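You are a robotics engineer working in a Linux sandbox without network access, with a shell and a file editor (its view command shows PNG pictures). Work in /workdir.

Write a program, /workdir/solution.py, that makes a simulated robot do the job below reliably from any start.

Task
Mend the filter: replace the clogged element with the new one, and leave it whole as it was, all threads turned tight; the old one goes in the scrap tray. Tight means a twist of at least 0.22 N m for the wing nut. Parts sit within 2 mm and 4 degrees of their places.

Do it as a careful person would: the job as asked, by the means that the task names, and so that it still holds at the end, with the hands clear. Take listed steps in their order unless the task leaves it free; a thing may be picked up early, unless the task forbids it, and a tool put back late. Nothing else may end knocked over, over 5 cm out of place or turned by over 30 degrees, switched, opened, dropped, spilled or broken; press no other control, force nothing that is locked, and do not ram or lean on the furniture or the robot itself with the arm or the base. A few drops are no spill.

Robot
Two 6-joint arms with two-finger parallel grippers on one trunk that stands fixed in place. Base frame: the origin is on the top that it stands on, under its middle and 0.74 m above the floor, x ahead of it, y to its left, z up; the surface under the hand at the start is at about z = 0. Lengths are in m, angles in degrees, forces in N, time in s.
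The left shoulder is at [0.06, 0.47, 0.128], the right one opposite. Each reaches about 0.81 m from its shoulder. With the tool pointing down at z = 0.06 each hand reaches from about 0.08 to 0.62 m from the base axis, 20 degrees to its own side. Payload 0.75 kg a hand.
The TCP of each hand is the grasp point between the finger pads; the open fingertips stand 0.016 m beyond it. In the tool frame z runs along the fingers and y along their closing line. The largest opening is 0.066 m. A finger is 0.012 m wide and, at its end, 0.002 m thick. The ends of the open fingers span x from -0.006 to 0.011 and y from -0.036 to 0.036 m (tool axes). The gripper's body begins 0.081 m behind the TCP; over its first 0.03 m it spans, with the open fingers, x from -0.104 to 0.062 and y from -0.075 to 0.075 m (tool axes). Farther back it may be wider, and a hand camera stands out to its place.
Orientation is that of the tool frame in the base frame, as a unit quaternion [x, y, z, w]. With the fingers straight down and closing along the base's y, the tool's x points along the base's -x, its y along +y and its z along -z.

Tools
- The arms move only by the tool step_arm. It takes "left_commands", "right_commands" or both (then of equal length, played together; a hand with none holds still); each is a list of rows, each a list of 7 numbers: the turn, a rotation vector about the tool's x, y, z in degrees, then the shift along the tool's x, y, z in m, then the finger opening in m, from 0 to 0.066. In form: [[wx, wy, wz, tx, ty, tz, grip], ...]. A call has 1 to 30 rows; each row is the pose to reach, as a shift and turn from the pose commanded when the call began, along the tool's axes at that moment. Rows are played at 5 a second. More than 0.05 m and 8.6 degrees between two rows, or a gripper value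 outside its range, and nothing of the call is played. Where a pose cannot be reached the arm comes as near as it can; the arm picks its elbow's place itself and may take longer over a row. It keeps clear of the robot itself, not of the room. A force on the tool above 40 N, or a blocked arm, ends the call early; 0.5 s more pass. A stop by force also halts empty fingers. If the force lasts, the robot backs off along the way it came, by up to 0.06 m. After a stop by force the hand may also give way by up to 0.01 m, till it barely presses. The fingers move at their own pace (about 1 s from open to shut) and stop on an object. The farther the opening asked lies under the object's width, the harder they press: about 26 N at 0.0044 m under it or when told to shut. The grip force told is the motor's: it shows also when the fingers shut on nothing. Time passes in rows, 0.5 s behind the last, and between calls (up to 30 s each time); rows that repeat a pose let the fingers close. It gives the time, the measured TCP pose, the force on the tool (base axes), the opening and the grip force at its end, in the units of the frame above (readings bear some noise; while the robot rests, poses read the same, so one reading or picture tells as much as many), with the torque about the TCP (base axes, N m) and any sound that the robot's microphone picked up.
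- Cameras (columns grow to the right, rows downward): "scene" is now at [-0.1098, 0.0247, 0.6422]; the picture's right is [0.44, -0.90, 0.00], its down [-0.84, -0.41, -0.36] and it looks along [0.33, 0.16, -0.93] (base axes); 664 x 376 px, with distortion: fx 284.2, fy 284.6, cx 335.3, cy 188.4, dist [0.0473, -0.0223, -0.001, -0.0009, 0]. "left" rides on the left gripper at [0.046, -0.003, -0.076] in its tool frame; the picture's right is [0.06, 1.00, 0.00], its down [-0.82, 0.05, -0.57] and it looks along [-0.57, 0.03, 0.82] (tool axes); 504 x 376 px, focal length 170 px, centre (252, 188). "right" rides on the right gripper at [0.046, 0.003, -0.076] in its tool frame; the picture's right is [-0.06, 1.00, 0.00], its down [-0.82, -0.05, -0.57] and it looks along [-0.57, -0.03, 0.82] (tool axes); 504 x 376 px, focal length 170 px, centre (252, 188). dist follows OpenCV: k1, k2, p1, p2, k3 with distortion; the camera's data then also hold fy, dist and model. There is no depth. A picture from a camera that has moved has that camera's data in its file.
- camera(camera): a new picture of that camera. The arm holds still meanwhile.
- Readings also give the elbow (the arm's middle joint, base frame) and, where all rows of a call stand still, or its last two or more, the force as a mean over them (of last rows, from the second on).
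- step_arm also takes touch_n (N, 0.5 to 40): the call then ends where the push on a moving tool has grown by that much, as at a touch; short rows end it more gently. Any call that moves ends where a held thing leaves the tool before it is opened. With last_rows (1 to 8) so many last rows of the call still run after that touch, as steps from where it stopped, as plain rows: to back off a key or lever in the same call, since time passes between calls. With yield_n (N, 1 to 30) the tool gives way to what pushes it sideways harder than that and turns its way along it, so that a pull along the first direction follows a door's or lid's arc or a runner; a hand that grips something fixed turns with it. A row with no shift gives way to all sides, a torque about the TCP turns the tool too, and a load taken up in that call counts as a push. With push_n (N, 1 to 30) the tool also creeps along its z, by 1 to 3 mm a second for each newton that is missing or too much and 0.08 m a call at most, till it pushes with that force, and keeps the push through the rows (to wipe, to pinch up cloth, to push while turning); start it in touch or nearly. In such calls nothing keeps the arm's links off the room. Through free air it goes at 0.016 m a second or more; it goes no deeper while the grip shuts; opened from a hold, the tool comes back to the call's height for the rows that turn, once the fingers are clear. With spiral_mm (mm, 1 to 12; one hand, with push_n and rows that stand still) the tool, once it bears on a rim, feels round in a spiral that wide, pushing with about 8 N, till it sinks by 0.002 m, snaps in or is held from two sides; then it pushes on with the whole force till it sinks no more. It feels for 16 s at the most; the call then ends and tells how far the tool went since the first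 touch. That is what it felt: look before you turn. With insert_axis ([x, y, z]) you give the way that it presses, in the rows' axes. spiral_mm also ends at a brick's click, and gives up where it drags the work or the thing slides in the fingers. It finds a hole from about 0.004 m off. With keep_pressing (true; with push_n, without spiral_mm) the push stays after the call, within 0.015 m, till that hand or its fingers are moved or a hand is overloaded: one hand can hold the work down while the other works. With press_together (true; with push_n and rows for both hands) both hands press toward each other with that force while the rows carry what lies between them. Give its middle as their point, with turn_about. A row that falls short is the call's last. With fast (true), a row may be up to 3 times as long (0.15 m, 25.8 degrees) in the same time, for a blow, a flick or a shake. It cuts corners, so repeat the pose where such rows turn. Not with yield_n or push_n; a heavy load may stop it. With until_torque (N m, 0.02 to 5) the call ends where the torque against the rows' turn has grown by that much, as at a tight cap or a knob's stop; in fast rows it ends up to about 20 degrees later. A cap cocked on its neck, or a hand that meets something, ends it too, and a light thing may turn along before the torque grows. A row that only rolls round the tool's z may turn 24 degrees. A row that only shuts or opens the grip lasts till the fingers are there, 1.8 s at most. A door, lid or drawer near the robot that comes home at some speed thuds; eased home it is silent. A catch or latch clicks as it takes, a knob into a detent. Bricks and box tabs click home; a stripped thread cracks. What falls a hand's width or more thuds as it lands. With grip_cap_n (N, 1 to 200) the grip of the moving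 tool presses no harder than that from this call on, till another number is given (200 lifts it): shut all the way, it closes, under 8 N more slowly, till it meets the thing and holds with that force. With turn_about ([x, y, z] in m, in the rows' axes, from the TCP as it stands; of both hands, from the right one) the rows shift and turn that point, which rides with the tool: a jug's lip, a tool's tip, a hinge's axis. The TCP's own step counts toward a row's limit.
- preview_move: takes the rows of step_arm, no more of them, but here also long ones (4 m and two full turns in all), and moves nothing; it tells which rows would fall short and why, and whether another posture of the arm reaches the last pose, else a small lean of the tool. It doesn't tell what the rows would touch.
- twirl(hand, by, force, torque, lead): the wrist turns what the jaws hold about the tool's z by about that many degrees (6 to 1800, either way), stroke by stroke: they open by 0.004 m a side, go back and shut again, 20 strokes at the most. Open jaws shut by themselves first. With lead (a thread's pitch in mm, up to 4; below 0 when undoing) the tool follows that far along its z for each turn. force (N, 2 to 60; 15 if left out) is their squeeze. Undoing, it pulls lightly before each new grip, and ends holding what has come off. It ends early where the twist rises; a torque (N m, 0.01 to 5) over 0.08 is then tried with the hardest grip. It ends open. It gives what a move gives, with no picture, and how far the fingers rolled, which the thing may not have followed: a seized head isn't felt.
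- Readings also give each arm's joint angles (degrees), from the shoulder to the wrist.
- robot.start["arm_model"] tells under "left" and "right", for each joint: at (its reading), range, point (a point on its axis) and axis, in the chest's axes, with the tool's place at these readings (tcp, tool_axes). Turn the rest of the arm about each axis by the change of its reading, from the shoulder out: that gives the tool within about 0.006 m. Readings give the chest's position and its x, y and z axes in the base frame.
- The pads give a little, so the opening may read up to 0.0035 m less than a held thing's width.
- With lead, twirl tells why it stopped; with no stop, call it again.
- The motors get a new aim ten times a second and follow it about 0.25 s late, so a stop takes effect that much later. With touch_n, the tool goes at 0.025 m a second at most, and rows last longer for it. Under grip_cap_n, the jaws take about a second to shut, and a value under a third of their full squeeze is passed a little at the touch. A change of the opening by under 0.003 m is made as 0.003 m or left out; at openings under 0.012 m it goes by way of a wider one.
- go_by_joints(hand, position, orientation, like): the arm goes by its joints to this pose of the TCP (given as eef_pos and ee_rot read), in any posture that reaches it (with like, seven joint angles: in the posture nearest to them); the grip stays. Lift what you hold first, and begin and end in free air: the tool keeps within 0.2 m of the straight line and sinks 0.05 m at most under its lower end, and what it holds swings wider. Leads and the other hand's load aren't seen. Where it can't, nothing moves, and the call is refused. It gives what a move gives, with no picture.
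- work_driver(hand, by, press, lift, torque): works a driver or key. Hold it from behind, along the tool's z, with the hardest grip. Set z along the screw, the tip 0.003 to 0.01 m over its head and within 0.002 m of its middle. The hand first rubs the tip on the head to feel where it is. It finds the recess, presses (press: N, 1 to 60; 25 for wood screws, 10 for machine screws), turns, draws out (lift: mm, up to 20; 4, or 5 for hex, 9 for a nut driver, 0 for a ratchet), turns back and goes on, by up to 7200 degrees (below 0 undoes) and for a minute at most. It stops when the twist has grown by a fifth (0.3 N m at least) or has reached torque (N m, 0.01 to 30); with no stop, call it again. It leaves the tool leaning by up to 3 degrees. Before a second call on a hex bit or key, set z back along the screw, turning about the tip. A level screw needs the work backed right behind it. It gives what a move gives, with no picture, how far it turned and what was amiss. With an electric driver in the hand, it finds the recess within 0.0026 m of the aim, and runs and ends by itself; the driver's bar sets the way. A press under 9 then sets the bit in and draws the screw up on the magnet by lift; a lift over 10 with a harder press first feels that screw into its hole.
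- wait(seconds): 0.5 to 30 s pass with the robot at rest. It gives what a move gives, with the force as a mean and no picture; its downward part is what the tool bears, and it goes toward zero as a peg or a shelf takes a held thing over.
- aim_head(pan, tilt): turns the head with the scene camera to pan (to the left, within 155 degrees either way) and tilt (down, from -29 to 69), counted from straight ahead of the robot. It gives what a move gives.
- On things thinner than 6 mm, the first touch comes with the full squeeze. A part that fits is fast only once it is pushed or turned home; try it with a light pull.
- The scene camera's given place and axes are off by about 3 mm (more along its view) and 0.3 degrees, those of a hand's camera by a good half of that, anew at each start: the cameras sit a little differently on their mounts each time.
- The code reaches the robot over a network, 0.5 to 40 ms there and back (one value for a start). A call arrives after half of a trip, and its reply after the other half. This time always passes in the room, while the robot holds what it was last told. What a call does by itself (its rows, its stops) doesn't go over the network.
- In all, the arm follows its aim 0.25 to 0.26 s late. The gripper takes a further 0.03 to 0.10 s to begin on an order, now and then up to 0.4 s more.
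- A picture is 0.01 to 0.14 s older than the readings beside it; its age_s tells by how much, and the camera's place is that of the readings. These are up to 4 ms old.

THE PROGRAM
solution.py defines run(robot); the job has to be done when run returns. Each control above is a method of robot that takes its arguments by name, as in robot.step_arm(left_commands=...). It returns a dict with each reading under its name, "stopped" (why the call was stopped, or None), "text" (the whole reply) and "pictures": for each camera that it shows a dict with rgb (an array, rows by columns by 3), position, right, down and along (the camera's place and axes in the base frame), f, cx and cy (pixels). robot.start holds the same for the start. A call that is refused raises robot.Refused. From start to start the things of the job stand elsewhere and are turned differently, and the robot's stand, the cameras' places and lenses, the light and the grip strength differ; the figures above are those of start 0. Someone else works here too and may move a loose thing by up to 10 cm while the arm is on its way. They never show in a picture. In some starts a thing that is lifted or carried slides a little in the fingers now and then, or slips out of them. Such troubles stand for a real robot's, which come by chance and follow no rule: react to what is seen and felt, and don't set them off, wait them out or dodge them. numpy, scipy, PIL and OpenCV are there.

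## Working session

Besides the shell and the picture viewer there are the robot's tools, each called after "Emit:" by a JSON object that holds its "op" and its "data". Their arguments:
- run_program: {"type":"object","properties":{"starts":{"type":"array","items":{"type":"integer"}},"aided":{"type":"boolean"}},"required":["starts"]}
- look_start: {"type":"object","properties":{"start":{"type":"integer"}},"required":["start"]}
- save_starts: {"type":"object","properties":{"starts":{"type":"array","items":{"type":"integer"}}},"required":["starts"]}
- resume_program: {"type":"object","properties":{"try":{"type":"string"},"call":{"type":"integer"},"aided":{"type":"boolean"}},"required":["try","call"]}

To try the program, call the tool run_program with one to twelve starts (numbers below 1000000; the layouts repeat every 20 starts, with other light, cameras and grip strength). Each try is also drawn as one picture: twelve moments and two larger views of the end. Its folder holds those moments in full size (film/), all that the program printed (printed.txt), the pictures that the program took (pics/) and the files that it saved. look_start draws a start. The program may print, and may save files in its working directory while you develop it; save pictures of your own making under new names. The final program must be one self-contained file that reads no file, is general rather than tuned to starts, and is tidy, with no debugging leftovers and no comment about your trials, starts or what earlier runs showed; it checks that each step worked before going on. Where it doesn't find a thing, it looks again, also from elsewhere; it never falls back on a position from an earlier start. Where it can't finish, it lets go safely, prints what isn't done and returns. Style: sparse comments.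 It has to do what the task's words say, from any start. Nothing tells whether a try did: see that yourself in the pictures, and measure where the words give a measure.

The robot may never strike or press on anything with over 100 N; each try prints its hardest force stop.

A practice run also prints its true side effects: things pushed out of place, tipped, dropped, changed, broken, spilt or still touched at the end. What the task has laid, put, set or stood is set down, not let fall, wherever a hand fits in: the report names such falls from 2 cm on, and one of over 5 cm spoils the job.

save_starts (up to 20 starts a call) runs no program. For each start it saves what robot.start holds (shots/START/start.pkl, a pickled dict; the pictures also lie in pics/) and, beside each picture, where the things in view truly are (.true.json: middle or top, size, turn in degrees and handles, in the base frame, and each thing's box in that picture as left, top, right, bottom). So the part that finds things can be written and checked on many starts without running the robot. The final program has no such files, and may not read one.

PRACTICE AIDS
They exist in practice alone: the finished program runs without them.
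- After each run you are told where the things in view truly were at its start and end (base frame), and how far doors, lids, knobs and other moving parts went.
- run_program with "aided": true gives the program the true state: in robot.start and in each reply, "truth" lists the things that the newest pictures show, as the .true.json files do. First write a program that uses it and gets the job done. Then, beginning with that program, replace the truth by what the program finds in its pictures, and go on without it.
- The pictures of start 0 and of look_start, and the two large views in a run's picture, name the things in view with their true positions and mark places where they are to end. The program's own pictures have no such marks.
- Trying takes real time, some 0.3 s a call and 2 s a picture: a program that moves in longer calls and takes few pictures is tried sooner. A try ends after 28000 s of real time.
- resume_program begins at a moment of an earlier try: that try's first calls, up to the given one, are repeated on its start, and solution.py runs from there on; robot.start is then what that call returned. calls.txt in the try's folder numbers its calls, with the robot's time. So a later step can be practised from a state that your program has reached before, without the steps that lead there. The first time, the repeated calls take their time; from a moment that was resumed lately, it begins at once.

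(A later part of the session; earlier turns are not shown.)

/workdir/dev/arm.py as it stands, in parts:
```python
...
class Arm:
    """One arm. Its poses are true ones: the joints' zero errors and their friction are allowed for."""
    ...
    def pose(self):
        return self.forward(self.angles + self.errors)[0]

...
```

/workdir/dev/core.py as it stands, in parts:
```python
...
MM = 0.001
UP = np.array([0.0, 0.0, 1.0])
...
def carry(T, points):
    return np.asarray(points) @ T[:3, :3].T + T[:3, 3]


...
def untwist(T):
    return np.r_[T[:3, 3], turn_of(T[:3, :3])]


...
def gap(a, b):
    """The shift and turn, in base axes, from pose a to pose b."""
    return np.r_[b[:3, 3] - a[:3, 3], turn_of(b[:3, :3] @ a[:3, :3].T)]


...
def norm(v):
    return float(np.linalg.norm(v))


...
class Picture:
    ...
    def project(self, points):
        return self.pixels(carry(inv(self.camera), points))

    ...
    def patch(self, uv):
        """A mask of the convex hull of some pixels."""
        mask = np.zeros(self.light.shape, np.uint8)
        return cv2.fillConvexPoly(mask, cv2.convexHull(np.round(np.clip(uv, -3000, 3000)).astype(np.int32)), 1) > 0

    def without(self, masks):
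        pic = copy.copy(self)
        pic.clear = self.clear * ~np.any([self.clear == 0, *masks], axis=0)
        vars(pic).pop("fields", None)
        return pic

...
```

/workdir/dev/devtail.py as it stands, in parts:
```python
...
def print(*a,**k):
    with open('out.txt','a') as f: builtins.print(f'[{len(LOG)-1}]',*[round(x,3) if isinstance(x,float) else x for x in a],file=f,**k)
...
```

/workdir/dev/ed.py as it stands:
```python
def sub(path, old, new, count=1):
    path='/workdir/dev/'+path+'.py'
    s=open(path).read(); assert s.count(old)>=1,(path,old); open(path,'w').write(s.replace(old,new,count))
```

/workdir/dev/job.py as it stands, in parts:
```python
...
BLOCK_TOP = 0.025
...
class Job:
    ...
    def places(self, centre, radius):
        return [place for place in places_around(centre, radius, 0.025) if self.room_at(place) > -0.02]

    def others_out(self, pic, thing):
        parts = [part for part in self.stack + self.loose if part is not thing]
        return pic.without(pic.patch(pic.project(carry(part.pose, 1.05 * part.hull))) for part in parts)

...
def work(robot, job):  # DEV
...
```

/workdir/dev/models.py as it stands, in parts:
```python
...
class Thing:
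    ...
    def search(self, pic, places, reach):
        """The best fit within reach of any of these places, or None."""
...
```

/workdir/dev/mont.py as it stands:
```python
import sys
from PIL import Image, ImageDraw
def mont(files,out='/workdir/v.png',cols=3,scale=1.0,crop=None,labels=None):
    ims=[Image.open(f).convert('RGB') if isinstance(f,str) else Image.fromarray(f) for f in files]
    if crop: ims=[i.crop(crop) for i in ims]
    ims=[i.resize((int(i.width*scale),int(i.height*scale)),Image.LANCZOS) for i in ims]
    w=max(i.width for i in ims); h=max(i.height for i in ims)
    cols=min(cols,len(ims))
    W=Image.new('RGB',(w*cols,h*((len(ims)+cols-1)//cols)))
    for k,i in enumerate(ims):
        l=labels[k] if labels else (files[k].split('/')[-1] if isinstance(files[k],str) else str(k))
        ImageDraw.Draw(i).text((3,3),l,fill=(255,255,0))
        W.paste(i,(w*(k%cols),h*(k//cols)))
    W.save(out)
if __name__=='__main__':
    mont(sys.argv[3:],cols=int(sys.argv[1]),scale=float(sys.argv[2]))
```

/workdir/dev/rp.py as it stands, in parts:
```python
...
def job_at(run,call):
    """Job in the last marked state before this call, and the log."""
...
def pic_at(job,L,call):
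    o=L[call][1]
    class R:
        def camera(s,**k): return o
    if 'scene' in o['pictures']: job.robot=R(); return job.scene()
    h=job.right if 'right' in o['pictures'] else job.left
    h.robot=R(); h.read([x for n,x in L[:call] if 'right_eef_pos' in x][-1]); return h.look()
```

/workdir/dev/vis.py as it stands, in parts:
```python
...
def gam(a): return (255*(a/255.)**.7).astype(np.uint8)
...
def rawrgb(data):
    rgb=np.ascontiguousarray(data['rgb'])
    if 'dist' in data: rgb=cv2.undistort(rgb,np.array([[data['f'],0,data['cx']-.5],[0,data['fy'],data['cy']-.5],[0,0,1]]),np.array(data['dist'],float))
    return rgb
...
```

```bash
cd /workdir && W=220 ./o 027_start209 | head -60
```

```text
[4] seen wing nut 0.48 0.63 [-5.13 7.96 0. ] [ 480.85 -188.03 20.5 25.07 -90.15 20.99]
[6] seen wing nut 0.53 0.55 [ 7.34 -8.37 0. ] [ 487.18 -194.9 8.79 91.16 -25.97 -53.53]
[9] draw wing nut 0.0 [-35. 60.62 0. ] [ 476.96 -203.51 29.01 -158.67 15.8 -32.33]
[14] search wing nut [(0.554, 0.589, (0.0), ([ 489.9 , -186.58, 8.19, 89.74, -12.97, -15.53])), None]
[16] search wing nut [(0.578, 0.550, (0.0), ([ 490.62, -186.57, 8.69, 89.82, -13.71, -13.52])), None]
[18] search wing nut [(0.587, 0.573, (0.0), ([359.95, -72.47, 20.05, 117.7 , -19.98, 117.7 ])), None]
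[18] FOUND wing nut [369.44 -75.62 20.02] [ 0.95 -0.32 -0. ] TRUE [ 479. -199. 9.]
[21] seen wing nut 0.47 0.48 [-0.62 3.69 0. ] [358.91 -70.64 20.13 124.97 -8.28 122.06]
[23] seen wing nut 0.57 0.58 [0.6 1.85 0. ] [379.4 -69.58 20.72 4.45 -92.88 0.23]
[27] draw wing nut 0.015 [-35. 60.62 0. ] [362.12 -67.12 26.64 104.86 110.5 -1.05]
[34] on rod wing nut 0.09 0.08 [ -0.02 -1.11 105.29 0.01 -0.01 60. ]
[36] on rod wing nut 0.11 0.06 [ -0.63 -0.29 105.69 0.01 -0.01 0. ]
[38] search wing nut [(0.578, 0.763, (0.0), ([ 478.04, -183.54, 20.14, 64.77, -70.89, 58.28])), None]
[40] search wing nut [(0.595, 0.542, (0.0), ([ 364.07, -163.53, 19.92, -117.17, -16.94, -117.82])), None]
[42] search wing nut [(0.497, 0.524, (0.025), ([355.69, -81.67, 44.26, 143.56, 106.89, -0.73])), None]
[42] FOUND wing nut [ 373.61 -160.54 20. ] [0.95 0.3 0.01] TRUE [ 479. -199. 9.]
[45] seen wing nut 0.53 0.53 [-10.48 -3.93 0. ] [ 373.13 -164.56 19.88 -0.34 -88.79 -0.44]
[47] seen wing nut 0.47 0.35 [-5.27 2.57 0. ] [ 358.16 -153.86 12.82 126.47 -1.98 -1.31]
[56] draw wing nut 0.046 [-18.12 -67.61 0. ] [ 356.63 -165.19 32.52 -88.85 142.16 41.29]
[62] on rod wing nut 0.09 0.07 [ 0.38 -1.46 105.1 0.02 -0. 36. ]
[64] on rod wing nut 0.09 0.07 [ -0.56 -1.15 105.49 -0.01 -0.04 168. ]
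[66] search wing nut [(0.505, 0.539, (0.0), ([ 369.82, -150.54, 0.04, 1.54, 0.29, 92.24])), None]
[68] search wing nut [(0.572, 0.687, (0.0), ([ 382.14, -164.78, 19.14, -2.2 , -85.26, -0.61])), None]
[70] search wing nut [(0.549, 0.724, (0.0), ([ 476.63, -182.78, 19.69, 51.69, -80.2 , 57.34])), (0.174, 0.424, (0.106), ([ 342.67, -94.79, 125.33, -44.73, -173.94, -0.7 ]))]
[70] FOUND wing nut [ 372.18 -164.46 19.96] [-1. 0.03 0.08] TRUE [ 479. -199. 9.]
[73] seen wing nut 0.45 0.5 [-9.81 0.12 0. ] [ 372.37 -164.38 19.9 -0.22 -90.91 -0.13]
[75] seen wing nut 0.62 0.83 [122.52 -32.23 0. ] [ 487.69 -186.98 8.9 88.77 -4.7 -20.96]
[78] seen wing nut 0.49 0.58 [ 2.23 -1.21 0. ] [ 489.35 -188.04 8.48 88.94 -10.19 -9.98]
[80] seen wing nut 0.59 0.58 [ 0.86 -0.85 0. ] [ 491.28 -189.2 9.4 90.54 -1.34 -28.99]
[82] draw wing nut 0.012 [-60.62 35. 0. ] [ 483.14 -201.17 23.19 -159.5 15.7 -31.31]
[87] search wing nut [(0.595, 0.662, (0.0), ([ 435.26, -160.42, 8.8 , 87.26, -20.37, 9.03])), None]
[89] search wing nut [(0.609, 0.681, (0.0), ([ 436.28, -159.29, 8.69, 89.4 , -3.67, -4.07])), None]
[91] search wing nut [(0.608, 0.755, (0.0), ([ 434.58, -158.72, 8.6 , 89.65, -7.07, -4.51])), (0.368, 0.348, (0.106), ([ 374.68, -143.3 , 125.11, 177.51, 7.98, 1.45]))]
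[91] FOUND wing nut [ 435.41 -169.25 8.78] [-0.09 -1. 0.01] TRUE [ 427. -171. 9.]
[95] seen wing nut 0.6 0.63 [0.52 0.63 0. ] [ 437.14 -158.69 8.93 88.84 9.16 -20.28]
[97] seen wing nut 0.56 0.63 [ 0.02 -0.28 0. ] [ 437.3 -158.98 9. 89.13 -4.42 -7.68]
[100] draw wing nut 0.013 [ -0. -70. 0.] [ 436.29 -171.39 23.43 -158.67 20.83 -3.69]
[105] search wing nut [(0.603, 0.760, (0.0), ([ 431.81, -232.61, 8.98, 92.36, -1.64, 28.31])), None]
[107] search wing nut [(0.595, 0.643, (0.0), ([ 434.04, -231.49, 8.57, 89.43, 9.29, 9.05])), None]
[109] search wing nut [(0.633, 0.680, (0.0), ([ 430.64, -232.42, 8.35, 89.54, 0.45, 29.63])), None]
[109] FOUND wing nut [ 433.89 -241.87 8.66] [ 0.33 -0.95 0.03] TRUE [ 427. -243. 9.]
[112] seen wing nut 0.67 0.68 [0.59 0.99 0. ] [ 432.66 -231.04 9.26 90.12 7.62 8.89]
[114] seen wing nut 0.65 0.67 [ 0.4 -0.06 0. ] [ 433.28 -231.07 9.25 91.52 6.07 8.52]
[117] closed wing nut 0.041 0.04 [8.42 0.48 6.12]
[119] park wing nut [ 0.39 -0.26 0. ] -240.0 90.0 111.62
[122] load wing nut 0.47 [ 0.38 -0.04 0.42 0.01 0.05 4.81] 0.36 [-4.23 -0.04 2.67 0.09 1.69 -3.55]
[123] lowered [-0.22 0.98 0.76] [-1.3, -3.7, 12.2]
[130] seen wing nut 0.65 0.62 [-2.85 2.44 0. ] [ 391.08 -262.98 9.4 33.26 -108.31 -106.2 ]
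[132] seen wing nut 0.64 0.68 [0.18 0.15 0. ] [ 391.29 -262.82 10.18 34.12 -108.32 -106.44]
[136] closed wing nut 0.041 0.04 [-5.18 0.84 17.88]
[138] park wing nut [ 0.39 -0.26 0. ] -120.0 -10.0 -41.219
[140] load wing nut 0.47 [ 1.77 0.11 0.27 0.03 0.37 -10.96] 0.58 [ 0.01 0.12 3.89 0.14 3.75 -11.83]
[141] lowered [2.44 2.39 0.27] [-7.2, -2.2, 9.4]
[148] seen wing nut 0.82 0.95 [0.72 2.26 0. ] [ 388.95 -256.08 0.02 1.16 -0.78 163.37]
[150] seen wing nut 0.79 0.89 [ 0.56 -0.92 0. ] [ 389.57 -257.25 0.12 0.44 1.18 163.43]
[152] closed wing nut 0.017 0.017 [ 1.04 0.34 15.62]
[155] load wing nut 0.85 [-0.15 0.09 -0.16 0.31 -0.01 -0.64] 0.85 [ 0.28 0.16 -0.8 0.84 -0.96 -0.55]
[158] aimed [ 0.09 0.19 120.85] [-0.25 0.17 90.27]
[159] lowered [-1.02 -0.51 -0.55] [2.1, 1.6, 12.6]
[164] on rod wing nut 0.74 0.89 [ -0.31 0.2 111.15 -0.15 -0.1 69.68]
```

View /workdir/runs/027_start209/film.png

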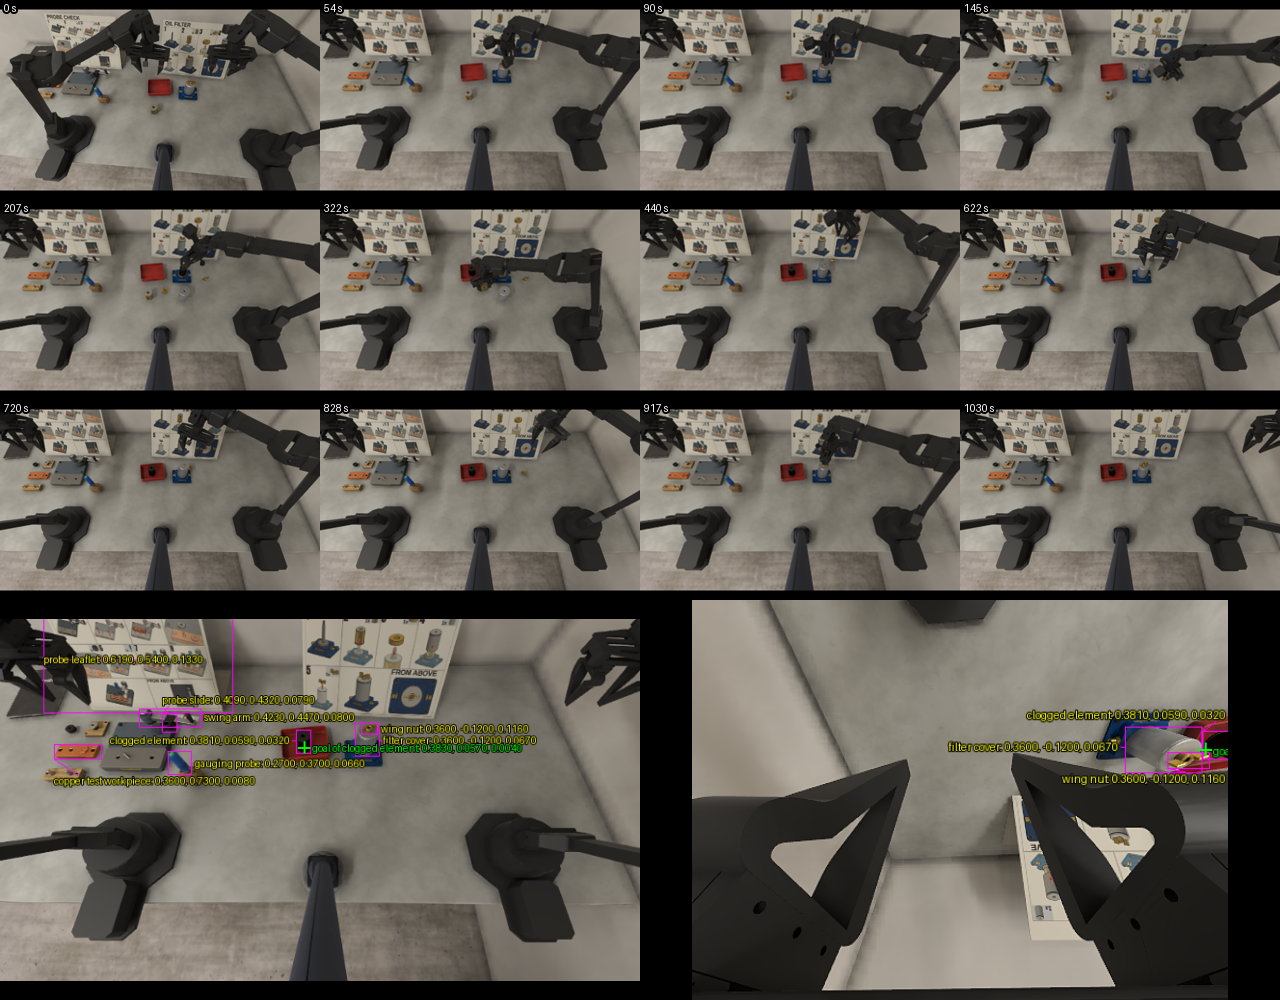

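```bash
cd /workdir && cat dev/rp.py; cat dev/show.py; cat py; ./py dev/show.py 027_start209 - 18 40 2>&1 | tail -3
```

```text
from vis import *
def job_at(run,call):
    """Job in the last marked state before this call, and the log."""
    d=f'/workdir/runs/{run}'; L=pickle.load(open(d+'/log.pkl','rb'))
    import re
    marks=[(int(m.group(1)),m.group(2)) for m in re.finditer(r'^\[(\d+)\] == (\S+)',open(d+'/out.txt').read(),re.M)]
    tag=[t for c,t in marks if c<=call][-1]
    s=pickle.load(open(f'{d}/state_{tag}.pkl','rb'))
    class R: start=L[0][1]
    job=Job(R)
    for n,(p,h,l,f) in s['things'].items(): t=getattr(job,n); t.pose,t.held,t.level,t.fallen=p,h,l,f
    job.stack=[getattr(job,n) for n in s['stack']]; job.loose=[getattr(job,n) for n in s['loose']]; job.__dict__.update(s['rest'])
    for side,(dd,load) in s['hands'].items():
        h=getattr(job,side); h.__dict__.update(dd); h.load=getattr(job,load[0]) if load else None
    return job,L
def pic_at(job,L,call):
    o=L[call][1]
    class R:
        def camera(s,**k): return o
    if 'scene' in o['pictures']: job.robot=R(); return job.scene()
    h=job.right if 'right' in o['pictures'] else job.left
    h.robot=R(); h.read([x for n,x in L[:call] if 'right_eef_pos' in x][-1]); return h.look()
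from vis import *
run=sys.argv[1]; L=pickle.load(open(f'/workdir/runs/{run}/log.pkl','rb')); ims=[]; lab=[]
box=tuple(map(int,sys.argv[2].split(','))) if sys.argv[2]!='-' else None
for i in map(int,sys.argv[3:]):
    for cam,d in L[i][1]['pictures'].items():
        rgb=gam(rawrgb(d)); ims.append(zoom(rgb,box,400/(box[2]-box[0])) if box else rgb); lab.append(f'{i} {cam}')
mont(ims,cols=3 if box else 2,labels=lab)
#!/bin/bash
rm -f /workdir/v.png; PYTHONPATH=/workdir/dev:/workdir:$PYTHONPATH exec python3 "$@"
```

```bash
cd /workdir && ./py dev/show.py 027_start209 - 4 6 18 40 2>&1 | tail -3; cat dev/vis.py | head -30
```

```text
import numpy as np, cv2, pickle, json, glob, sys, time
sys.path.insert(0,'/workdir/dev')
from mont import mont
np.set_printoptions(precision=2, suppress=True, linewidth=180)
for _f in ['core','models','arm','job']:
    try: exec(compile(open(f'/workdir/dev/{_f}.py').read(),f'/workdir/dev/{_f}.py','exec'))
    except FileNotFoundError: pass
def gam(a): return (255*(a/255.)**.7).astype(np.uint8)
def zoom(rgb,box,s,pts=None):
    x0,y0,x1,y1=box
    im=cv2.resize(np.ascontiguousarray(rgb[y0:y1,x0:x1]),None,fx=s,fy=s,interpolation=cv2.INTER_CUBIC)
    cols=[(0,255,0),(255,0,255),(0,255,255),(255,255,0),(255,0,0)]
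    for k,P in enumerate(pts or []):
        for u,v in P:
            if np.isfinite(u) and abs(u)<5000 and abs(v)<5000: cv2.circle(im,(int(round((u-x0+.5)*s-.5)),int(round((v-y0+.5)*s-.5))),1,cols[k%5],-1)
    return im
def loadpics(run,cam='right'):
    L=pickle.load(open(run+'/log.pkl','rb')); out=[]; last=None
    for tag,o in L:
        if 'right_eef_pos' in o: last=o
        if cam in o.get('pictures',{}): out.append((tag,o['pictures'][cam],last,o))
    return out
def toolpose(o,side='right'): return frame(o[side+'_eef_pos'],Rot.from_quat(o[side+'_ee_rot']).as_matrix())
def rawrgb(data):
    rgb=np.ascontiguousarray(data['rgb'])
    if 'dist' in data: rgb=cv2.undistort(rgb,np.array([[data['f'],0,data['cx']-.5],[0,data['fy'],data['cy']-.5],[0,0,1]]),np.array(data['dist'],float))
    return rgb
def showfit(fit,pad=8,size=380):
    uv=fit.uv; rgb=rawrgb(fit.pic.data)
    lo=np.maximum(uv.min(0)-pad,0).astype(int); hi=np.minimum(uv.max(0)+pad,rgb.shape[1::-1]).astype(int)
```

View /workdir/v.png

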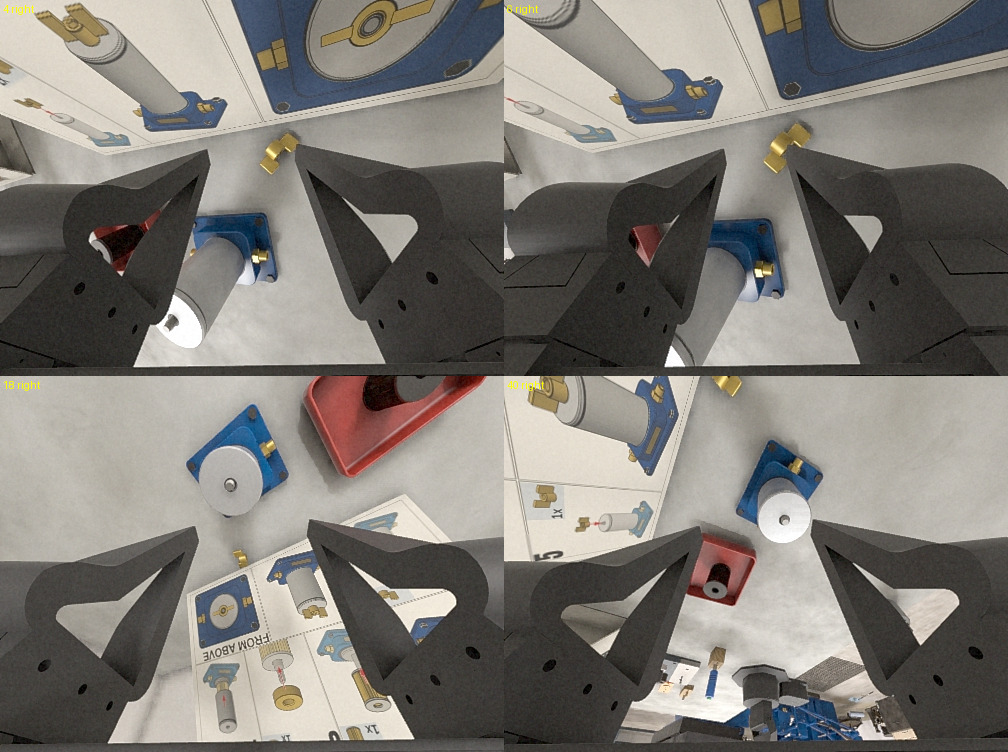

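```bash
cd /workdir && ./py - <<'EOF'
from ed import sub
sub('models','NUT_HULL = ','PORT = np.array(list(itertools.product((-10, 10), (33, 57), (7, 26)))) * MM\nNUT_HULL = ')
sub('job','''        parts = [part for part in self.stack + self.loose if part is not thing]
        return pic.without(pic.patch(pic.project(carry(part.pose, 1.05 * part.hull))) for part in parts)
''','''        """The picture without the other parts and the filter's brass ports."""
        hulls = [carry(part.pose, 1.05 * part.hull) for part in self.stack + self.loose if part is not thing]
        hulls += [carry(self.filter.pose, PORT * [1, side, 1]) for side in (1, -1)]
        return pic.without(pic.patch(pic.project(hull)) for hull in hulls)
''')
EOF
cat > dev/t9.py <<'EOF'
from rp import *
ims=[]
for c in (18,40,42,68,70):
    job,L=job_at('027_start209',c); pic=pic_at(job,L,c)
    p=job.others_out(pic,job.nut); part=job.nut; part.fallen=True
    rod=job.filter.spot
    block = [rod + BLOCK_TOP * UP + [x, y, 0] for x in (-0.022, 0.022) for y in (-0.022, 0.022)]
    fit=part.search(p,job.places(rod,0.2)+block,0.025)
    print(c,fit and (fit.score,fit.share,untwist(fit.pose)*[1000,1000,1000,1,1,1]))
    rgb=gam(rawrgb(pic.data)).copy(); rgb[p.clear==0]=(rgb[p.clear==0]*[1,.6,1]).astype(np.uint8); ims.append(rgb)
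mont(ims[:4],cols=2)
EOF
./py dev/t9.py
```

```text
Traceback (most recent call last):
  File "/workdir/dev/t9.py", line 4, in <module>
    job,L=job_at('027_start209',c); pic=pic_at(job,L,c)
          ~~~~~~^^^^^^^^^^^^^^^^^^
  File "/workdir/dev/rp.py", line 10, in job_at
    job=Job(R)
  File "/workdir/dev/job.py", line 22, in __init__
    self.hands = self.right, self.left = Hand(robot, "right"), Hand(robot, "left")
                                                               ~~~~^^^^^^^^^^^^^^^
  File "/workdir/dev/arm.py", line 235, in __init__
    self.given_mount = inv(self.command) @ Picture(robot.start["pictures"][side]).camera
                                                   ~~~~~~~~~~~~~~~~~~~~~~~^^^^^^
KeyError: 'left'
```

View /workdir/v.png

```text
The path /workdir/v.png does not exist. Please provide a valid path.
```

```bash
cd /workdir && sed -i "s|    class R: start=L\[0\]\[1\]|    class R: start=L[0][1] if 'left' in L[0][1].get('pictures',{}) else pickle.load(open('/workdir/shots/0/start.pkl','rb'))|" dev/rp.py && ./py dev/t9.py
```

```text
18 (0.5130026207179049, 0.569340169429779, array([ 486.81, -186.75,    8.21,   90.36,   -2.96,  -31.15]))
40 (0.31231837190705003, 0.6130669116973877, array([ 489.51, -185.22,    8.42,   88.91,  -11.3 ,  -11.62]))
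42 (0.4160380574991242, 0.6774193644523621, array([ 473.73, -193.15,   -0.25,   -0.06,   -0.16,    6.89]))
68 (0.6319306399016938, 0.6474334597587585, array([ 488.85, -187.23,    8.06,   87.95,   -9.97,  -11.49]))
70 (0.5410798104091799, 0.7225569486618042, array([ 475.63, -182.38,   19.78,   54.98,  -78.99,   60.92]))
```

View /workdir/v.png

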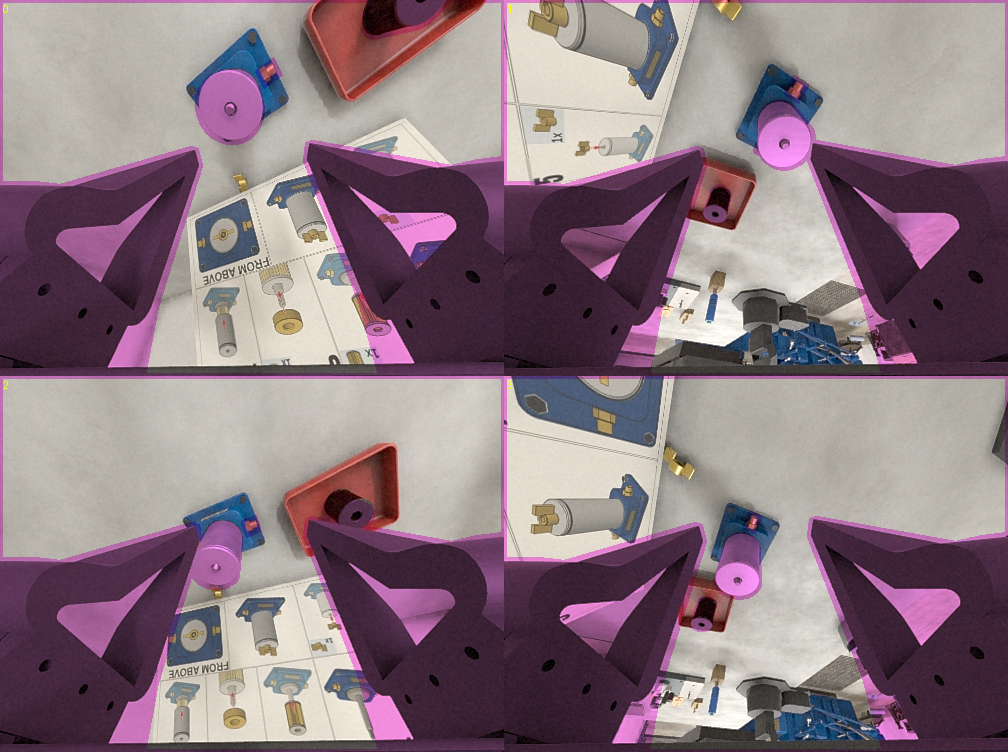

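```bash
cd /workdir && ./py - <<'EOF'
import json,glob,numpy as np
for s in range(20):
    T={}
    for f in glob.glob(f'shots/{s}/pics/*.true.json'):
        d=json.load(open(f)); d=d if isinstance(d,list) else d.get('things',d)
        for t in d:
            if 'centre' in t: T[t['name']]=t['centre']
    r=lambda n: np.round(T[n][:2],2) if n in T else None
    sh=np.array([.06,-.47])
    print(s,'filter',r('filter cover'),'tray',r('scrap tray'),'new',r('new element'),'d',[n in T and round(float(np.linalg.norm(np.array(T[n][:2])-sh)),2) for n in ('filter cover','scrap tray','new element')])
EOF
```

```text
0 filter [ 0.31 -0.07] tray [0.22 0.2 ] new [0.29 0.07] d [0.47, 0.69, 0.58]
1 filter [ 0.36 -0.12] tray [0.36 0.  ] new [ 0.2  -0.11] d [0.46, 0.56, 0.38]
2 filter [ 0.26 -0.22] tray None new [ 0.1  -0.19] d [0.32, False, 0.28]
3 filter [ 0.36 -0.12] tray [0.22 0.12] new [0.4  0.04] d [0.46, 0.61, 0.62]
4 filter [ 0.31 -0.17] tray [ 0.36 -0.04] new [0.25 0.  ] d [0.39, 0.52, 0.51]
5 filter [ 0.36 -0.17] tray [0.35 0.14] new [ 0.23 -0.13] d [0.42, 0.67, 0.38]
6 filter [ 0.31 -0.12] tray [0.22 0.08] new [ 0.32 -0.02] d [0.43, 0.57, 0.51]
7 filter [ 0.31 -0.17] tray [0.3  0.14] new [0.27 0.02] d [0.39, 0.65, 0.53]
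8 filter [ 0.26 -0.17] tray None new [ 0.1  -0.13] d [0.36, False, 0.34]
9 filter [ 0.36 -0.12] tray [0.38 0.06] new [0.22 0.07] d [0.46, 0.62, 0.57]
10 filter [ 0.31 -0.07] tray [0.21 0.2 ] new [ 0.12 -0.03] d [0.47, 0.68, 0.45]
11 filter [ 0.36 -0.12] tray [0.16 0.01] new [0.36 0.02] d [0.46, 0.49, 0.58]
12 filter [ 0.26 -0.22] tray None new [ 0.14 -0.24] d [0.32, False, 0.24]
13 filter [ 0.31 -0.07] tray [0.25 0.21] new [0.24 0.07] d [0.47, 0.7, 0.56]
14 filter [ 0.31 -0.12] tray [0.43 0.11] new [ 0.18 -0.02] d [0.43, 0.69, 0.46]
15 filter [ 0.36 -0.12] tray [0.25 0.15] new [ 0.34 -0.01] d [0.46, 0.65, 0.54]
16 filter [ 0.31 -0.12] tray [0.3  0.19] new [ 0.17 -0.06] d [0.43, 0.7, 0.43]
17 filter [ 0.31 -0.12] tray None new [ 0.33 -0.23] d [0.43, False, 0.36]
18 filter [ 0.36 -0.12] tray [0.25 0.13] new [ 0.37 -0.  ] d [0.46, 0.63, 0.56]
19 filter [ 0.26 -0.17] tray None new [ 0.12 -0.14] d [0.36, False, 0.34]
```

```bash
cd /workdir && cat > dev/e16.py <<'EOF'
def main(robot):
    plain=Arm.posture
    limit=0.03
    def posture(self,pose):
        if self.side=='right' and pose[1,3]>limit and JOB[0].right.calibrated and norm(gap(self.pose,pose)[:2])>0.001: return None
        return plain(self,pose)
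    Arm.posture=posture
    JOB=[Job(robot)]
    work(robot,JOB[0])
EOF
./mk e16
```

```text
(no output)
```

Emit:
{"op": "run_program", "data": {"starts": [13,214,200,209], "aided": true}}

```text
start 13: the program ran to its end; ended at 292 s after 197 calls; force stops 0; side effects: none; picture: runs/028_start13/film.png
truly, at the start (base frame, m): new element middle [0.235, 0.067, 0.028], turned 117.0 degrees; filter cover middle [0.31, -0.07, 0.067], turned -90.0 degrees; wing nut middle [0.31, -0.07, 0.116], turned -90.0 degrees; scrap tray top [0.249, 0.207, 0.004], turned -104.0 degrees; scrap tray middle [0.249, 0.207, 0.015], turned -104.0 degrees; gauging probe middle [0.22, 0.42, 0.066], turned -90.0 degrees; filter leaflet middle [0.517, -0.103, 0.133], turned -81.0 degrees; probe slide middle [0.359, 0.482, 0.079], slid to 0.0 (shut 0.0, open 0.042); swing arm middle [0.373, 0.497, 0.08], turned to 80.0 degrees (shut 0.0, open 80.0)
truly, at the end (base frame, m): new element middle [0.233, 0.01, 0.028], turned 118.0 degrees; element collar middle [0.171, -0.011, 0.005], turned -90.0 degrees; filter cover middle [0.17, -0.129, 0.039], turned -90.0 degrees; wing nut middle [0.289, -0.21, 0.01], turned 118.0 degrees; clogged element middle [0.19, -0.25, 0.028], turned -89.0 degrees; scrap tray top [0.249, 0.207, 0.004], turned -104.0 degrees; scrap tray middle [0.249, 0.207, 0.015], turned -104.0 degrees; gauging probe middle [0.22, 0.42, 0.066], turned -90.0 degrees; probe slide middle [0.359, 0.482, 0.079], slid to 0.0 (shut 0.0, open 0.042); swing arm middle [0.373, 0.497, 0.08], turned to 80.0 degrees (shut 0.0, open 80.0)
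truly, parts that move: probe slide slides from 0 (shut) to 42 (open) mm: 0 at the start, 0 to 0 on the way, 0 at the end; swing arm turns from 0 (shut) to 80 (open) degrees: 80 at the start, 80 to 80 on the way, 80 at the end

start 214: the program ran to its end; ended at 547 s after 337 calls; force stops 0; side effects: none; picture: runs/028_start214/film.png
truly, at the start (base frame, m): new element middle [0.178, -0.023, 0.028], turned 67.0 degrees; filter cover middle [0.31, -0.12, 0.067], turned -90.0 degrees; wing nut middle [0.31, -0.12, 0.116], turned -90.0 degrees; scrap tray top [0.43, 0.111, 0.004], turned -106.0 degrees; scrap tray middle [0.43, 0.111, 0.015], turned -106.0 degrees; filter leaflet middle [0.554, -0.216, 0.133], turned -94.0 degrees; gauging probe middle [0.22, 0.37, 0.066], turned -90.0 degrees; probe slide middle [0.359, 0.432, 0.079], slid to 0.0 (shut 0.0, open 0.042); swing arm middle [0.373, 0.447, 0.08], turned to 80.0 degrees (shut 0.0, open 80.0)
truly, at the end (base frame, m): filter cover middle [0.31, -0.119, 0.067], turned -90.0 degrees; wing nut middle [0.31, -0.12, 0.116], turned -71.0 degrees; clogged element middle [0.431, 0.11, 0.032], turned -61.0 degrees; scrap tray top [0.43, 0.111, 0.004], turned -106.0 degrees; probe slide middle [0.359, 0.432, 0.079], slid to 0.0 (shut 0.0, open 0.042); gauging probe middle [0.22, 0.37, 0.066], turned -90.0 degrees; swing arm middle [0.373, 0.447, 0.08], turned to 80.0 degrees (shut 0.0, open 80.0); scrap tray middle [0.43, 0.111, 0.015], turned -106.0 degrees; probe leaflet middle [0.569, 0.54, 0.133], turned -90.0 degrees; filter leaflet middle [0.554, -0.216, 0.133], turned -94.0 degrees
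truly, parts that move: probe slide slides from 0 (shut) to 42 (open) mm: 0 at the start, 0 to 0 on the way, 0 at the end; swing arm turns from 0 (shut) to 80 (open) degrees: 80 at the start, 80 to 80 on the way, 80 at the end

start 200: the program ran to its end; ended at 306 s after 209 calls; force stops 0; side effects: none; picture: runs/028_start200/film.png
truly, at the start (base frame, m): new element middle [0.288, 0.066, 0.028], turned -68.0 degrees; filter cover middle [0.31, -0.07, 0.067], turned -90.0 degrees; wing nut middle [0.31, -0.07, 0.116], turned -90.0 degrees; scrap tray top [0.217, 0.201, 0.004], turned -66.0 degrees; scrap tray middle [0.217, 0.201, 0.015], turned -66.0 degrees; gauging probe middle [0.22, 0.42, 0.066], turned -90.0 degrees; filter leaflet middle [0.512, -0.035, 0.133], turned -96.0 degrees; probe slide middle [0.359, 0.482, 0.079], slid to 0.0 (shut 0.0, open 0.042); swing arm middle [0.373, 0.497, 0.08], turned to 80.0 degrees (shut 0.0, open 80.0)
truly, at the end (base frame, m): new element middle [0.254, 0.029, 0.028], turned -111.0 degrees; element collar middle [0.19, -0.15, 0.005], turned -90.0 degrees; filter cover middle [0.171, -0.01, 0.039], turned -90.0 degrees; wing nut middle [0.292, -0.21, 0.01], turned -68.0 degrees; clogged element middle [0.192, -0.252, 0.028], turned -89.0 degrees; scrap tray top [0.217, 0.201, 0.004], turned -66.0 degrees; gauging probe middle [0.22, 0.42, 0.066], turned -90.0 degrees; scrap tray middle [0.217, 0.201, 0.015], turned -66.0 degrees; probe slide middle [0.359, 0.482, 0.079], slid to 0.0 (shut 0.0, open 0.042); swing arm middle [0.373, 0.497, 0.08], turned to 80.0 degrees (shut 0.0, open 80.0); filter leaflet middle [0.512, -0.035, 0.133], turned -96.0 degrees
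truly, parts that move: probe slide slides from 0 (shut) to 42 (open) mm: 0 at the start, 0 to 0 on the way, 0 at the end; swing arm turns from 0 (shut) to 80 (open) degrees: 80 at the start, 80 to 80 on the way, 80 at the end

start 209: the program ran to its end; ended at 571 s after 351 calls; force stops 0; side effects: none; picture: runs/028_start209/film.png
truly, at the start (base frame, m): new element middle [0.223, 0.072, 0.028], turned 132.0 degrees; filter cover middle [0.36, -0.12, 0.067], turned -90.0 degrees; wing nut middle [0.36, -0.12, 0.116], turned -90.0 degrees; scrap tray top [0.383, 0.057, 0.004], turned -173.0 degrees; scrap tray middle [0.383, 0.057, 0.015], turned -173.0 degrees; gauging probe middle [0.27, 0.37, 0.066], turned -90.0 degrees; filter leaflet middle [0.599, -0.151, 0.133], turned -94.0 degrees; probe slide middle [0.409, 0.432, 0.079], slid to 0.0 (shut 0.0, open 0.042); swing arm middle [0.423, 0.447, 0.08], turned to 80.0 degrees (shut 0.0, open 80.0)
truly, at the end (base frame, m): filter cover middle [0.36, -0.12, 0.067], turned -88.0 degrees; wing nut middle [0.36, -0.12, 0.116], turned -66.0 degrees; clogged element middle [0.384, 0.055, 0.032], turned -145.0 degrees; scrap tray top [0.383, 0.056, 0.004], turned -173.0 degrees; gauging probe middle [0.27, 0.37, 0.066], turned -90.0 degrees; scrap tray middle [0.383, 0.056, 0.015], turned -173.0 degrees; probe slide middle [0.409, 0.432, 0.079], slid to 0.0 (shut 0.0, open 0.042); swing arm middle [0.423, 0.447, 0.08], turned to 80.0 degrees (shut 0.0, open 80.0)
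truly, parts that move: probe slide slides from 0 (shut) to 42 (open) mm: 0 at the start, 0 to 0 on the way, 0 at the end; swing arm turns from 0 (shut) to 80 (open) degrees: 80 at the start, 80 to 80 on the way, 80 at the end
```

```bash
cd /workdir && for s in 13 200; do echo "#### $s"; W=170 ./o 028_start$s "park|Trouble|Not done|seen|closed|Traceback|mount|calib|tray " | tail -42; done
```

```text
#### 13
[120] closed clogged element 0.04 0.04 [-0.33 -0.69 52.73]
[123] survey scrap tray (0.767, ([ 0.02, 0.02, -0.32]))
[124] survey scrap tray (0.765, ([ 0.04, 0. , -0.38]))
[124] park clogged element [ 0.19 -0.25 0. ] -270.0 0.0 0.013
[132] survey scrap tray (0.764, ([ 0.04, 0.07, -0.23]))
[135] mount 0.921 [-0.37 0.63 2.07 -0.08 -0.01 0.12]
[142] calib [-0.92 -0.88 1.11 2.06 0.33 1.16 0.42 -0.99 -0.03] 5.467
[142] calib [-0.99 -1.16 1.54 2.15 -0.01 1.09 0.48 -1.13 -0.04] 5.266
[142] calib [-0.99 -1.27 1.74 2.15 -0.19 1.07 0.51 -1.22 -0.04] 5.464
[144] seen new element 0.7 0.62 [-1.05 1.56 0. ] [235.5 69.59 0.52 -0.04 -0.02 -0. ]
[146] seen new element 0.8 0.75 [-0.46 1.4 0. ] [235.03 70.87 2.49 -0.29 0.01 0. ]
[150] closed new element 0.04 0.04 [-0.26 -1.1 48.67]
[152] survey scrap tray (0.761, ([ 0.02, 0.24, -0.26]))
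[152] park new element [0.23 0.01 0. ] -90.0 -0.0 -0.168
[159] survey scrap tray (0.763, ([ 0.03, 0.1 , -0.32]))
[161] Trouble: the left arm was held up on its way.
[164] survey scrap tray (0.765, ([ 0.13, 0.19, -0.32]))
[164] Trouble: the left arm can't reach [0.25 0.24 0.26].
[167] survey scrap tray (0.765, ([ 0.07, 0.13, -0.33]))
[167] Trouble: the left arm can't reach [0.25 0.24 0.26].
[170] survey scrap tray (0.766, ([ 0.07, 0.13, -0.32]))
[170] Trouble: the left arm can't reach [0.25 0.24 0.26].
[173] survey scrap tray (0.763, ([ 0.06, 0.12, -0.25]))
[173] Trouble: the left arm can't reach [0.25 0.24 0.26].
[176] survey scrap tray (0.765, ([ 0.12, 0.15, -0.32]))
[176] Trouble: the left arm can't reach [0.25 0.24 0.26].
[179] survey scrap tray (0.764, ([ 0.1 , 0.18, -0.31]))
[179] Trouble: the left arm can't reach [0.25 0.24 0.26].
[182] survey scrap tray (0.763, ([-0. , 0.13, -0.2 ]))
[182] Trouble: the left arm can't reach [0.25 0.24 0.26].
[185] survey scrap tray (0.765, ([ 0.03, 0.16, -0.25]))
[185] Trouble: the left arm can't reach [0.25 0.24 0.26].
[188] survey scrap tray (0.763, ([ 0.08, 0.14, -0.32]))
[188] Trouble: the left arm can't reach [0.25 0.24 0.26].
[191] survey scrap tray (0.763, ([-0.02, 0.22, -0.32]))
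[191] Trouble: the left arm can't reach [0.25 0.24 0.26].
[194] survey scrap tray (0.765, ([ 0.14, 0.14, -0.32]))
[194] Trouble: the left arm can't reach [0.25 0.24 0.26].
[197] survey scrap tray (0.766, ([ 0.16, 0.13, -0.32]))
[197] Trouble: the left arm can't reach [0.25 0.24 0.26].
[197] Trouble: the left arm can't reach [0.25 0.24 0.26].
[197] Not done: the new element isn't fitted; the collar isn't fitted; the cover isn't fitted; the wing nut isn't fitted; the wing nut isn't tight; the clogged element is
#### 200
[132] park clogged element [ 0.19 -0.25 0. ] 90.0 -0.0 -0.366
[140] survey scrap tray (0.753, ([0.02, 0.08, 0.09]))
[143] mount 0.869 [-1.55 0.74 -0.74 0.04 0.11 0.06]
[150] calib [-0.52 -0.5 1.05 1.06 0.12 -2.54 0.13 -0.81 0.17] 5.542
[150] calib [-0.62 -0.71 1.39 1.17 -0.16 -2.67 0.14 -0.98 0.22] 5.712
[150] calib [-0.62 -0.75 1.48 1.19 -0.23 -2.68 0.12 -1. 0.24] 5.538
[152] seen new element 0.68 0.54 [-2.16 2.56 0. ] [285.42 67.54 0.12 -0.18 0.06 -0. ]
[154] seen new element 0.8 0.75 [ 59.74 -24.5 0. ] [345.2 43.06 0.09 -0.14 -0.01 -0. ]
[155] survey scrap tray (0.746, ([-0.16, 0.06, 0.09]))
[157] seen new element 0.66 0.53 [ 1.33 -1.46 0. ] [346.55 41.66 0.14 -0.01 -0.05 -0. ]
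[159] seen new element 0.7 0.52 [-1.28 1.07 0. ] [345.29 42.71 0.56 -0.05 -0.1 0. ]
[162] closed new element 0.04 0.039 [-0.64 -0.63 48.12]
[164] survey scrap tray (0.747, ([-0.08, -0.01, 0.04]))
[164] park new element [0.25 0.03 0. ] -105.0 -0.0 -0.258
[171] survey scrap tray (0.745, ([-0.16, 0.08, 0.05]))
[173] Trouble: the left arm was held up on its way.
[176] survey scrap tray (0.749, ([-0.03, -0.1 , 0.08]))
[176] Trouble: the left arm can't reach [0.26 0.24 0.26].
[179] survey scrap tray (0.749, ([-0.01, -0.07, 0.05]))
[179] Trouble: the left arm can't reach [0.26 0.24 0.26].
[182] survey scrap tray (0.749, ([-0.12, 0.02, 0.07]))
[182] Trouble: the left arm can't reach [0.26 0.24 0.26].
[185] survey scrap tray (0.748, ([-0.14, -0.08, 0.07]))
[185] Trouble: the left arm can't reach [0.26 0.24 0.26].
[188] survey scrap tray (0.749, ([-0.1 , -0.02, 0.07]))
[188] Trouble: the left arm can't reach [0.26 0.24 0.26].
[191] survey scrap tray (0.750, ([-0.07, 0.04, 0.09]))
[191] Trouble: the left arm can't reach [0.26 0.24 0.26].
[194] survey scrap tray (0.749, ([-0.06, 0.01, 0.08]))
[194] Trouble: the left arm can't reach [0.26 0.24 0.26].
[197] survey scrap tray (0.750, ([-0.08, -0.05, 0.04]))
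[197] Trouble: the left arm can't reach [0.26 0.24 0.26].
[200] survey scrap tray (0.750, ([-0.03, 0.08, 0.08]))
[200] Trouble: the left arm can't reach [0.26 0.24 0.26].
[203] survey scrap tray (0.748, ([-0.12, 0.01, 0.06]))
[203] Trouble: the left arm can't reach [0.26 0.24 0.26].
[206] survey scrap tray (0.749, ([-0.08, 0.01, 0.06]))
[206] Trouble: the left arm can't reach [0.26 0.24 0.26].
[209] survey scrap tray (0.749, ([-0.08, 0.07, 0.07]))
[209] Trouble: the left arm can't reach [0.26 0.24 0.26].
[209] Trouble: the left arm can't reach [0.26 0.24 0.26].
[209] Not done: the new element isn't fitted; the collar isn't fitted; the cover isn't fitted; the wing nut isn't fitted; the wing nut isn't tight; the clogged element is
```

```bash
cd /workdir && for s in 214 209; do echo "#### $s"; W=170 ./o 028_start$s "park|Trouble|Not done|seen|Traceback|  tray |mended" | tail -42; done
```

```text
#### 214
[85] park wing nut [ 0.21 -0.22 0. ] 90.0 -0.0 -0.114
[99] park cover [ 0.33 -0.26 0. ] 90.0 0.0 0.217
[112] park collar [ 0.17 -0.12 0. ] 90.0 -0.0 -0.337
[127] park clogged element [0.29 0.02 0. ] 89.999 -0.0 -0.183
[137] seen new element 0.69 0.66 [0.52 2.69 0. ] [179.87 -23.04 -0.74 0.14 -0.06 0. ]
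[139] seen new element 0.68 0.55 [-0.13 0.16 0. ] [179.74 -22.94 -1.14 0.02 -0.05 -0. ]
[161] seen collar 0.85 0.84 [-0.28 -1.04 0. ] [ 171.24 -123.4 -0.38 0.02 -0. 0. ]
[163] seen collar 0.83 0.73 [-0.41 -0.14 0. ] [ 170.83 -123.54 -0.46 -0.01 0. -0. ]
[180] seen cover 0.75 0.58 [-0.02 -1.39 0. ] [ 331.57 -263.8 -0.53 -0.07 -0.1 0. ]
[182] seen cover 0.76 0.68 [0.83 0.21 0. ] [ 332.18 -263.47 0.48 0.11 0.22 0. ]
[200] seen wing nut 0.77 0.89 [-0.79 1.62 0. ] [ 210.73 -220.74 -0.34 0.03 0.02 82.29]
[202] seen wing nut 0.76 0.91 [-0.12 0.18 0. ] [ 210.62 -220.56 0.23 -0.05 -0.03 82.72]
[299] seen clogged element 0.89 0.91 [-1.3 2.71 0. ] [290.25 20.43 1.93 0.16 -0.06 0. ]
[301] seen clogged element 0.91 0.87 [-0.35 -0.49 0. ] [289.85 19.9 2.04 0.08 0.03 -0. ]
[307] tray (0.725, 0.878, ([ 0.89, -0.04, 0.83, 0.04, -0.03, -0.99]))
[313] Trouble: the left arm was held up on its way.
[315] Trouble: the left arm can't reach [0.36 0.27 0.25].
[317] Trouble: the left arm can't reach [0.36 0.27 0.25].
[319] Trouble: the left arm can't reach [0.36 0.27 0.25].
[321] Trouble: the left arm can't reach [0.36 0.27 0.25].
[323] Trouble: the left arm can't reach [0.36 0.27 0.25].
[325] Trouble: the left arm can't reach [0.36 0.27 0.25].
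[327] Trouble: the left arm can't reach [0.36 0.27 0.25].
[329] Trouble: the left arm can't reach [0.36 0.27 0.25].
[331] Trouble: the left arm can't reach [0.36 0.27 0.25].
[333] Trouble: the left arm can't reach [0.36 0.27 0.25].
[335] Trouble: the left arm can't reach [0.36 0.27 0.25].
[337] Trouble: the left arm can't reach [0.36 0.27 0.25].
[337] Trouble: the left arm can't reach [0.36 0.27 0.25].
[337] Not done: .
#### 209
[88] park wing nut [ 0.35 -0.26 0. ] -240.0 0.0 0.005
[101] park cover [ 0.23 -0.16 0. ] 89.999 0.0 0.388
[115] park collar [ 0.25 -0.04 0. ] 89.998 -0.0 -0.426
[130] park clogged element [ 0.15 -0.06 0. ] 90.0 -0.0 -0.082
[149] seen new element 0.75 0.67 [-1.63 0.42 0. ] [226.57 74.13 -0.49 -0.02 -0.03 -0. ]
[151] seen new element 0.75 0.65 [-0.65 1.41 0. ] [225.93 75.5 0.8 -0.11 -0.04 -0. ]
[156] park new element [0.19 0.02 0. ] -90.0 -0.0 -0.434
[166] seen new element 0.7 0.71 [ 3.36 -5.26 0. ] [191.37 16.59 -0.5 -0.07 -0.02 -0. ]
[168] seen new element 0.75 0.68 [ 0.05 -0.62 0. ] [191.37 16.05 -0.77 0.09 0.09 0. ]
[184] seen collar 0.83 0.81 [-0.71 0.92 0. ] [247.29 -37.19 -0.61 0.01 0. -0. ]
[186] seen collar 0.81 0.81 [0.29 0.02 0. ] [247.59 -37.17 -1.55 -0.02 -0.01 0. ]
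[204] seen cover 0.74 0.58 [ 2.95 -1.9 0. ] [ 227.44 -156.48 -0.77 -0.1 -0.09 0. ]
[206] seen cover 0.73 0.65 [ 0.3 -0.07 0. ] [ 227.79 -156.71 -0.26 -0.34 -0.17 -0. ]
[223] seen wing nut 0.82 0.98 [2.33 2.1 0. ] [ 350.33 -256. -0. -0. -0.06 119.34]
[225] seen wing nut 0.81 0.92 [-0.07 -0.41 0. ] [ 350.27 -256.41 -0.21 -0.01 -0.04 118.92]
[313] seen clogged element 0.9 0.9 [-13.39 3.22 0. ] [134.66 -54.98 0.54 -0.19 -0.11 0. ]
[315] seen clogged element 0.92 0.9 [-0.6 0.97 0. ] [134.1 -54.02 -0.12 -0.19 -0.17 0. ]
[321] tray (0.795, 0.883, ([-1.74, -0.57, -2.07, 0.08, -0.01, 0.99]))
[327] Trouble: the left arm was held up on its way.
[329] Trouble: the left arm can't reach [0.35 0.2 0.24].
[331] Trouble: the left arm can't reach [0.35 0.2 0.24].
[333] Trouble: the left arm can't reach [0.35 0.2 0.24].
[335] Trouble: the left arm can't reach [0.35 0.2 0.24].
[337] Trouble: the left arm can't reach [0.35 0.2 0.24].
[339] Trouble: the left arm can't reach [0.35 0.2 0.24].
[341] Trouble: the left arm can't reach [0.35 0.2 0.24].
[343] Trouble: the left arm can't reach [0.35 0.2 0.24].
[345] Trouble: the left arm can't reach [0.35 0.2 0.24].
[347] Trouble: the left arm can't reach [0.35 0.2 0.24].
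[349] Trouble: the left arm can't reach [0.35 0.2 0.24].
[351] Trouble: the left arm can't reach [0.35 0.2 0.24].
[351] Trouble: the left arm can't reach [0.35 0.2 0.24].
[351] Not done: .
```

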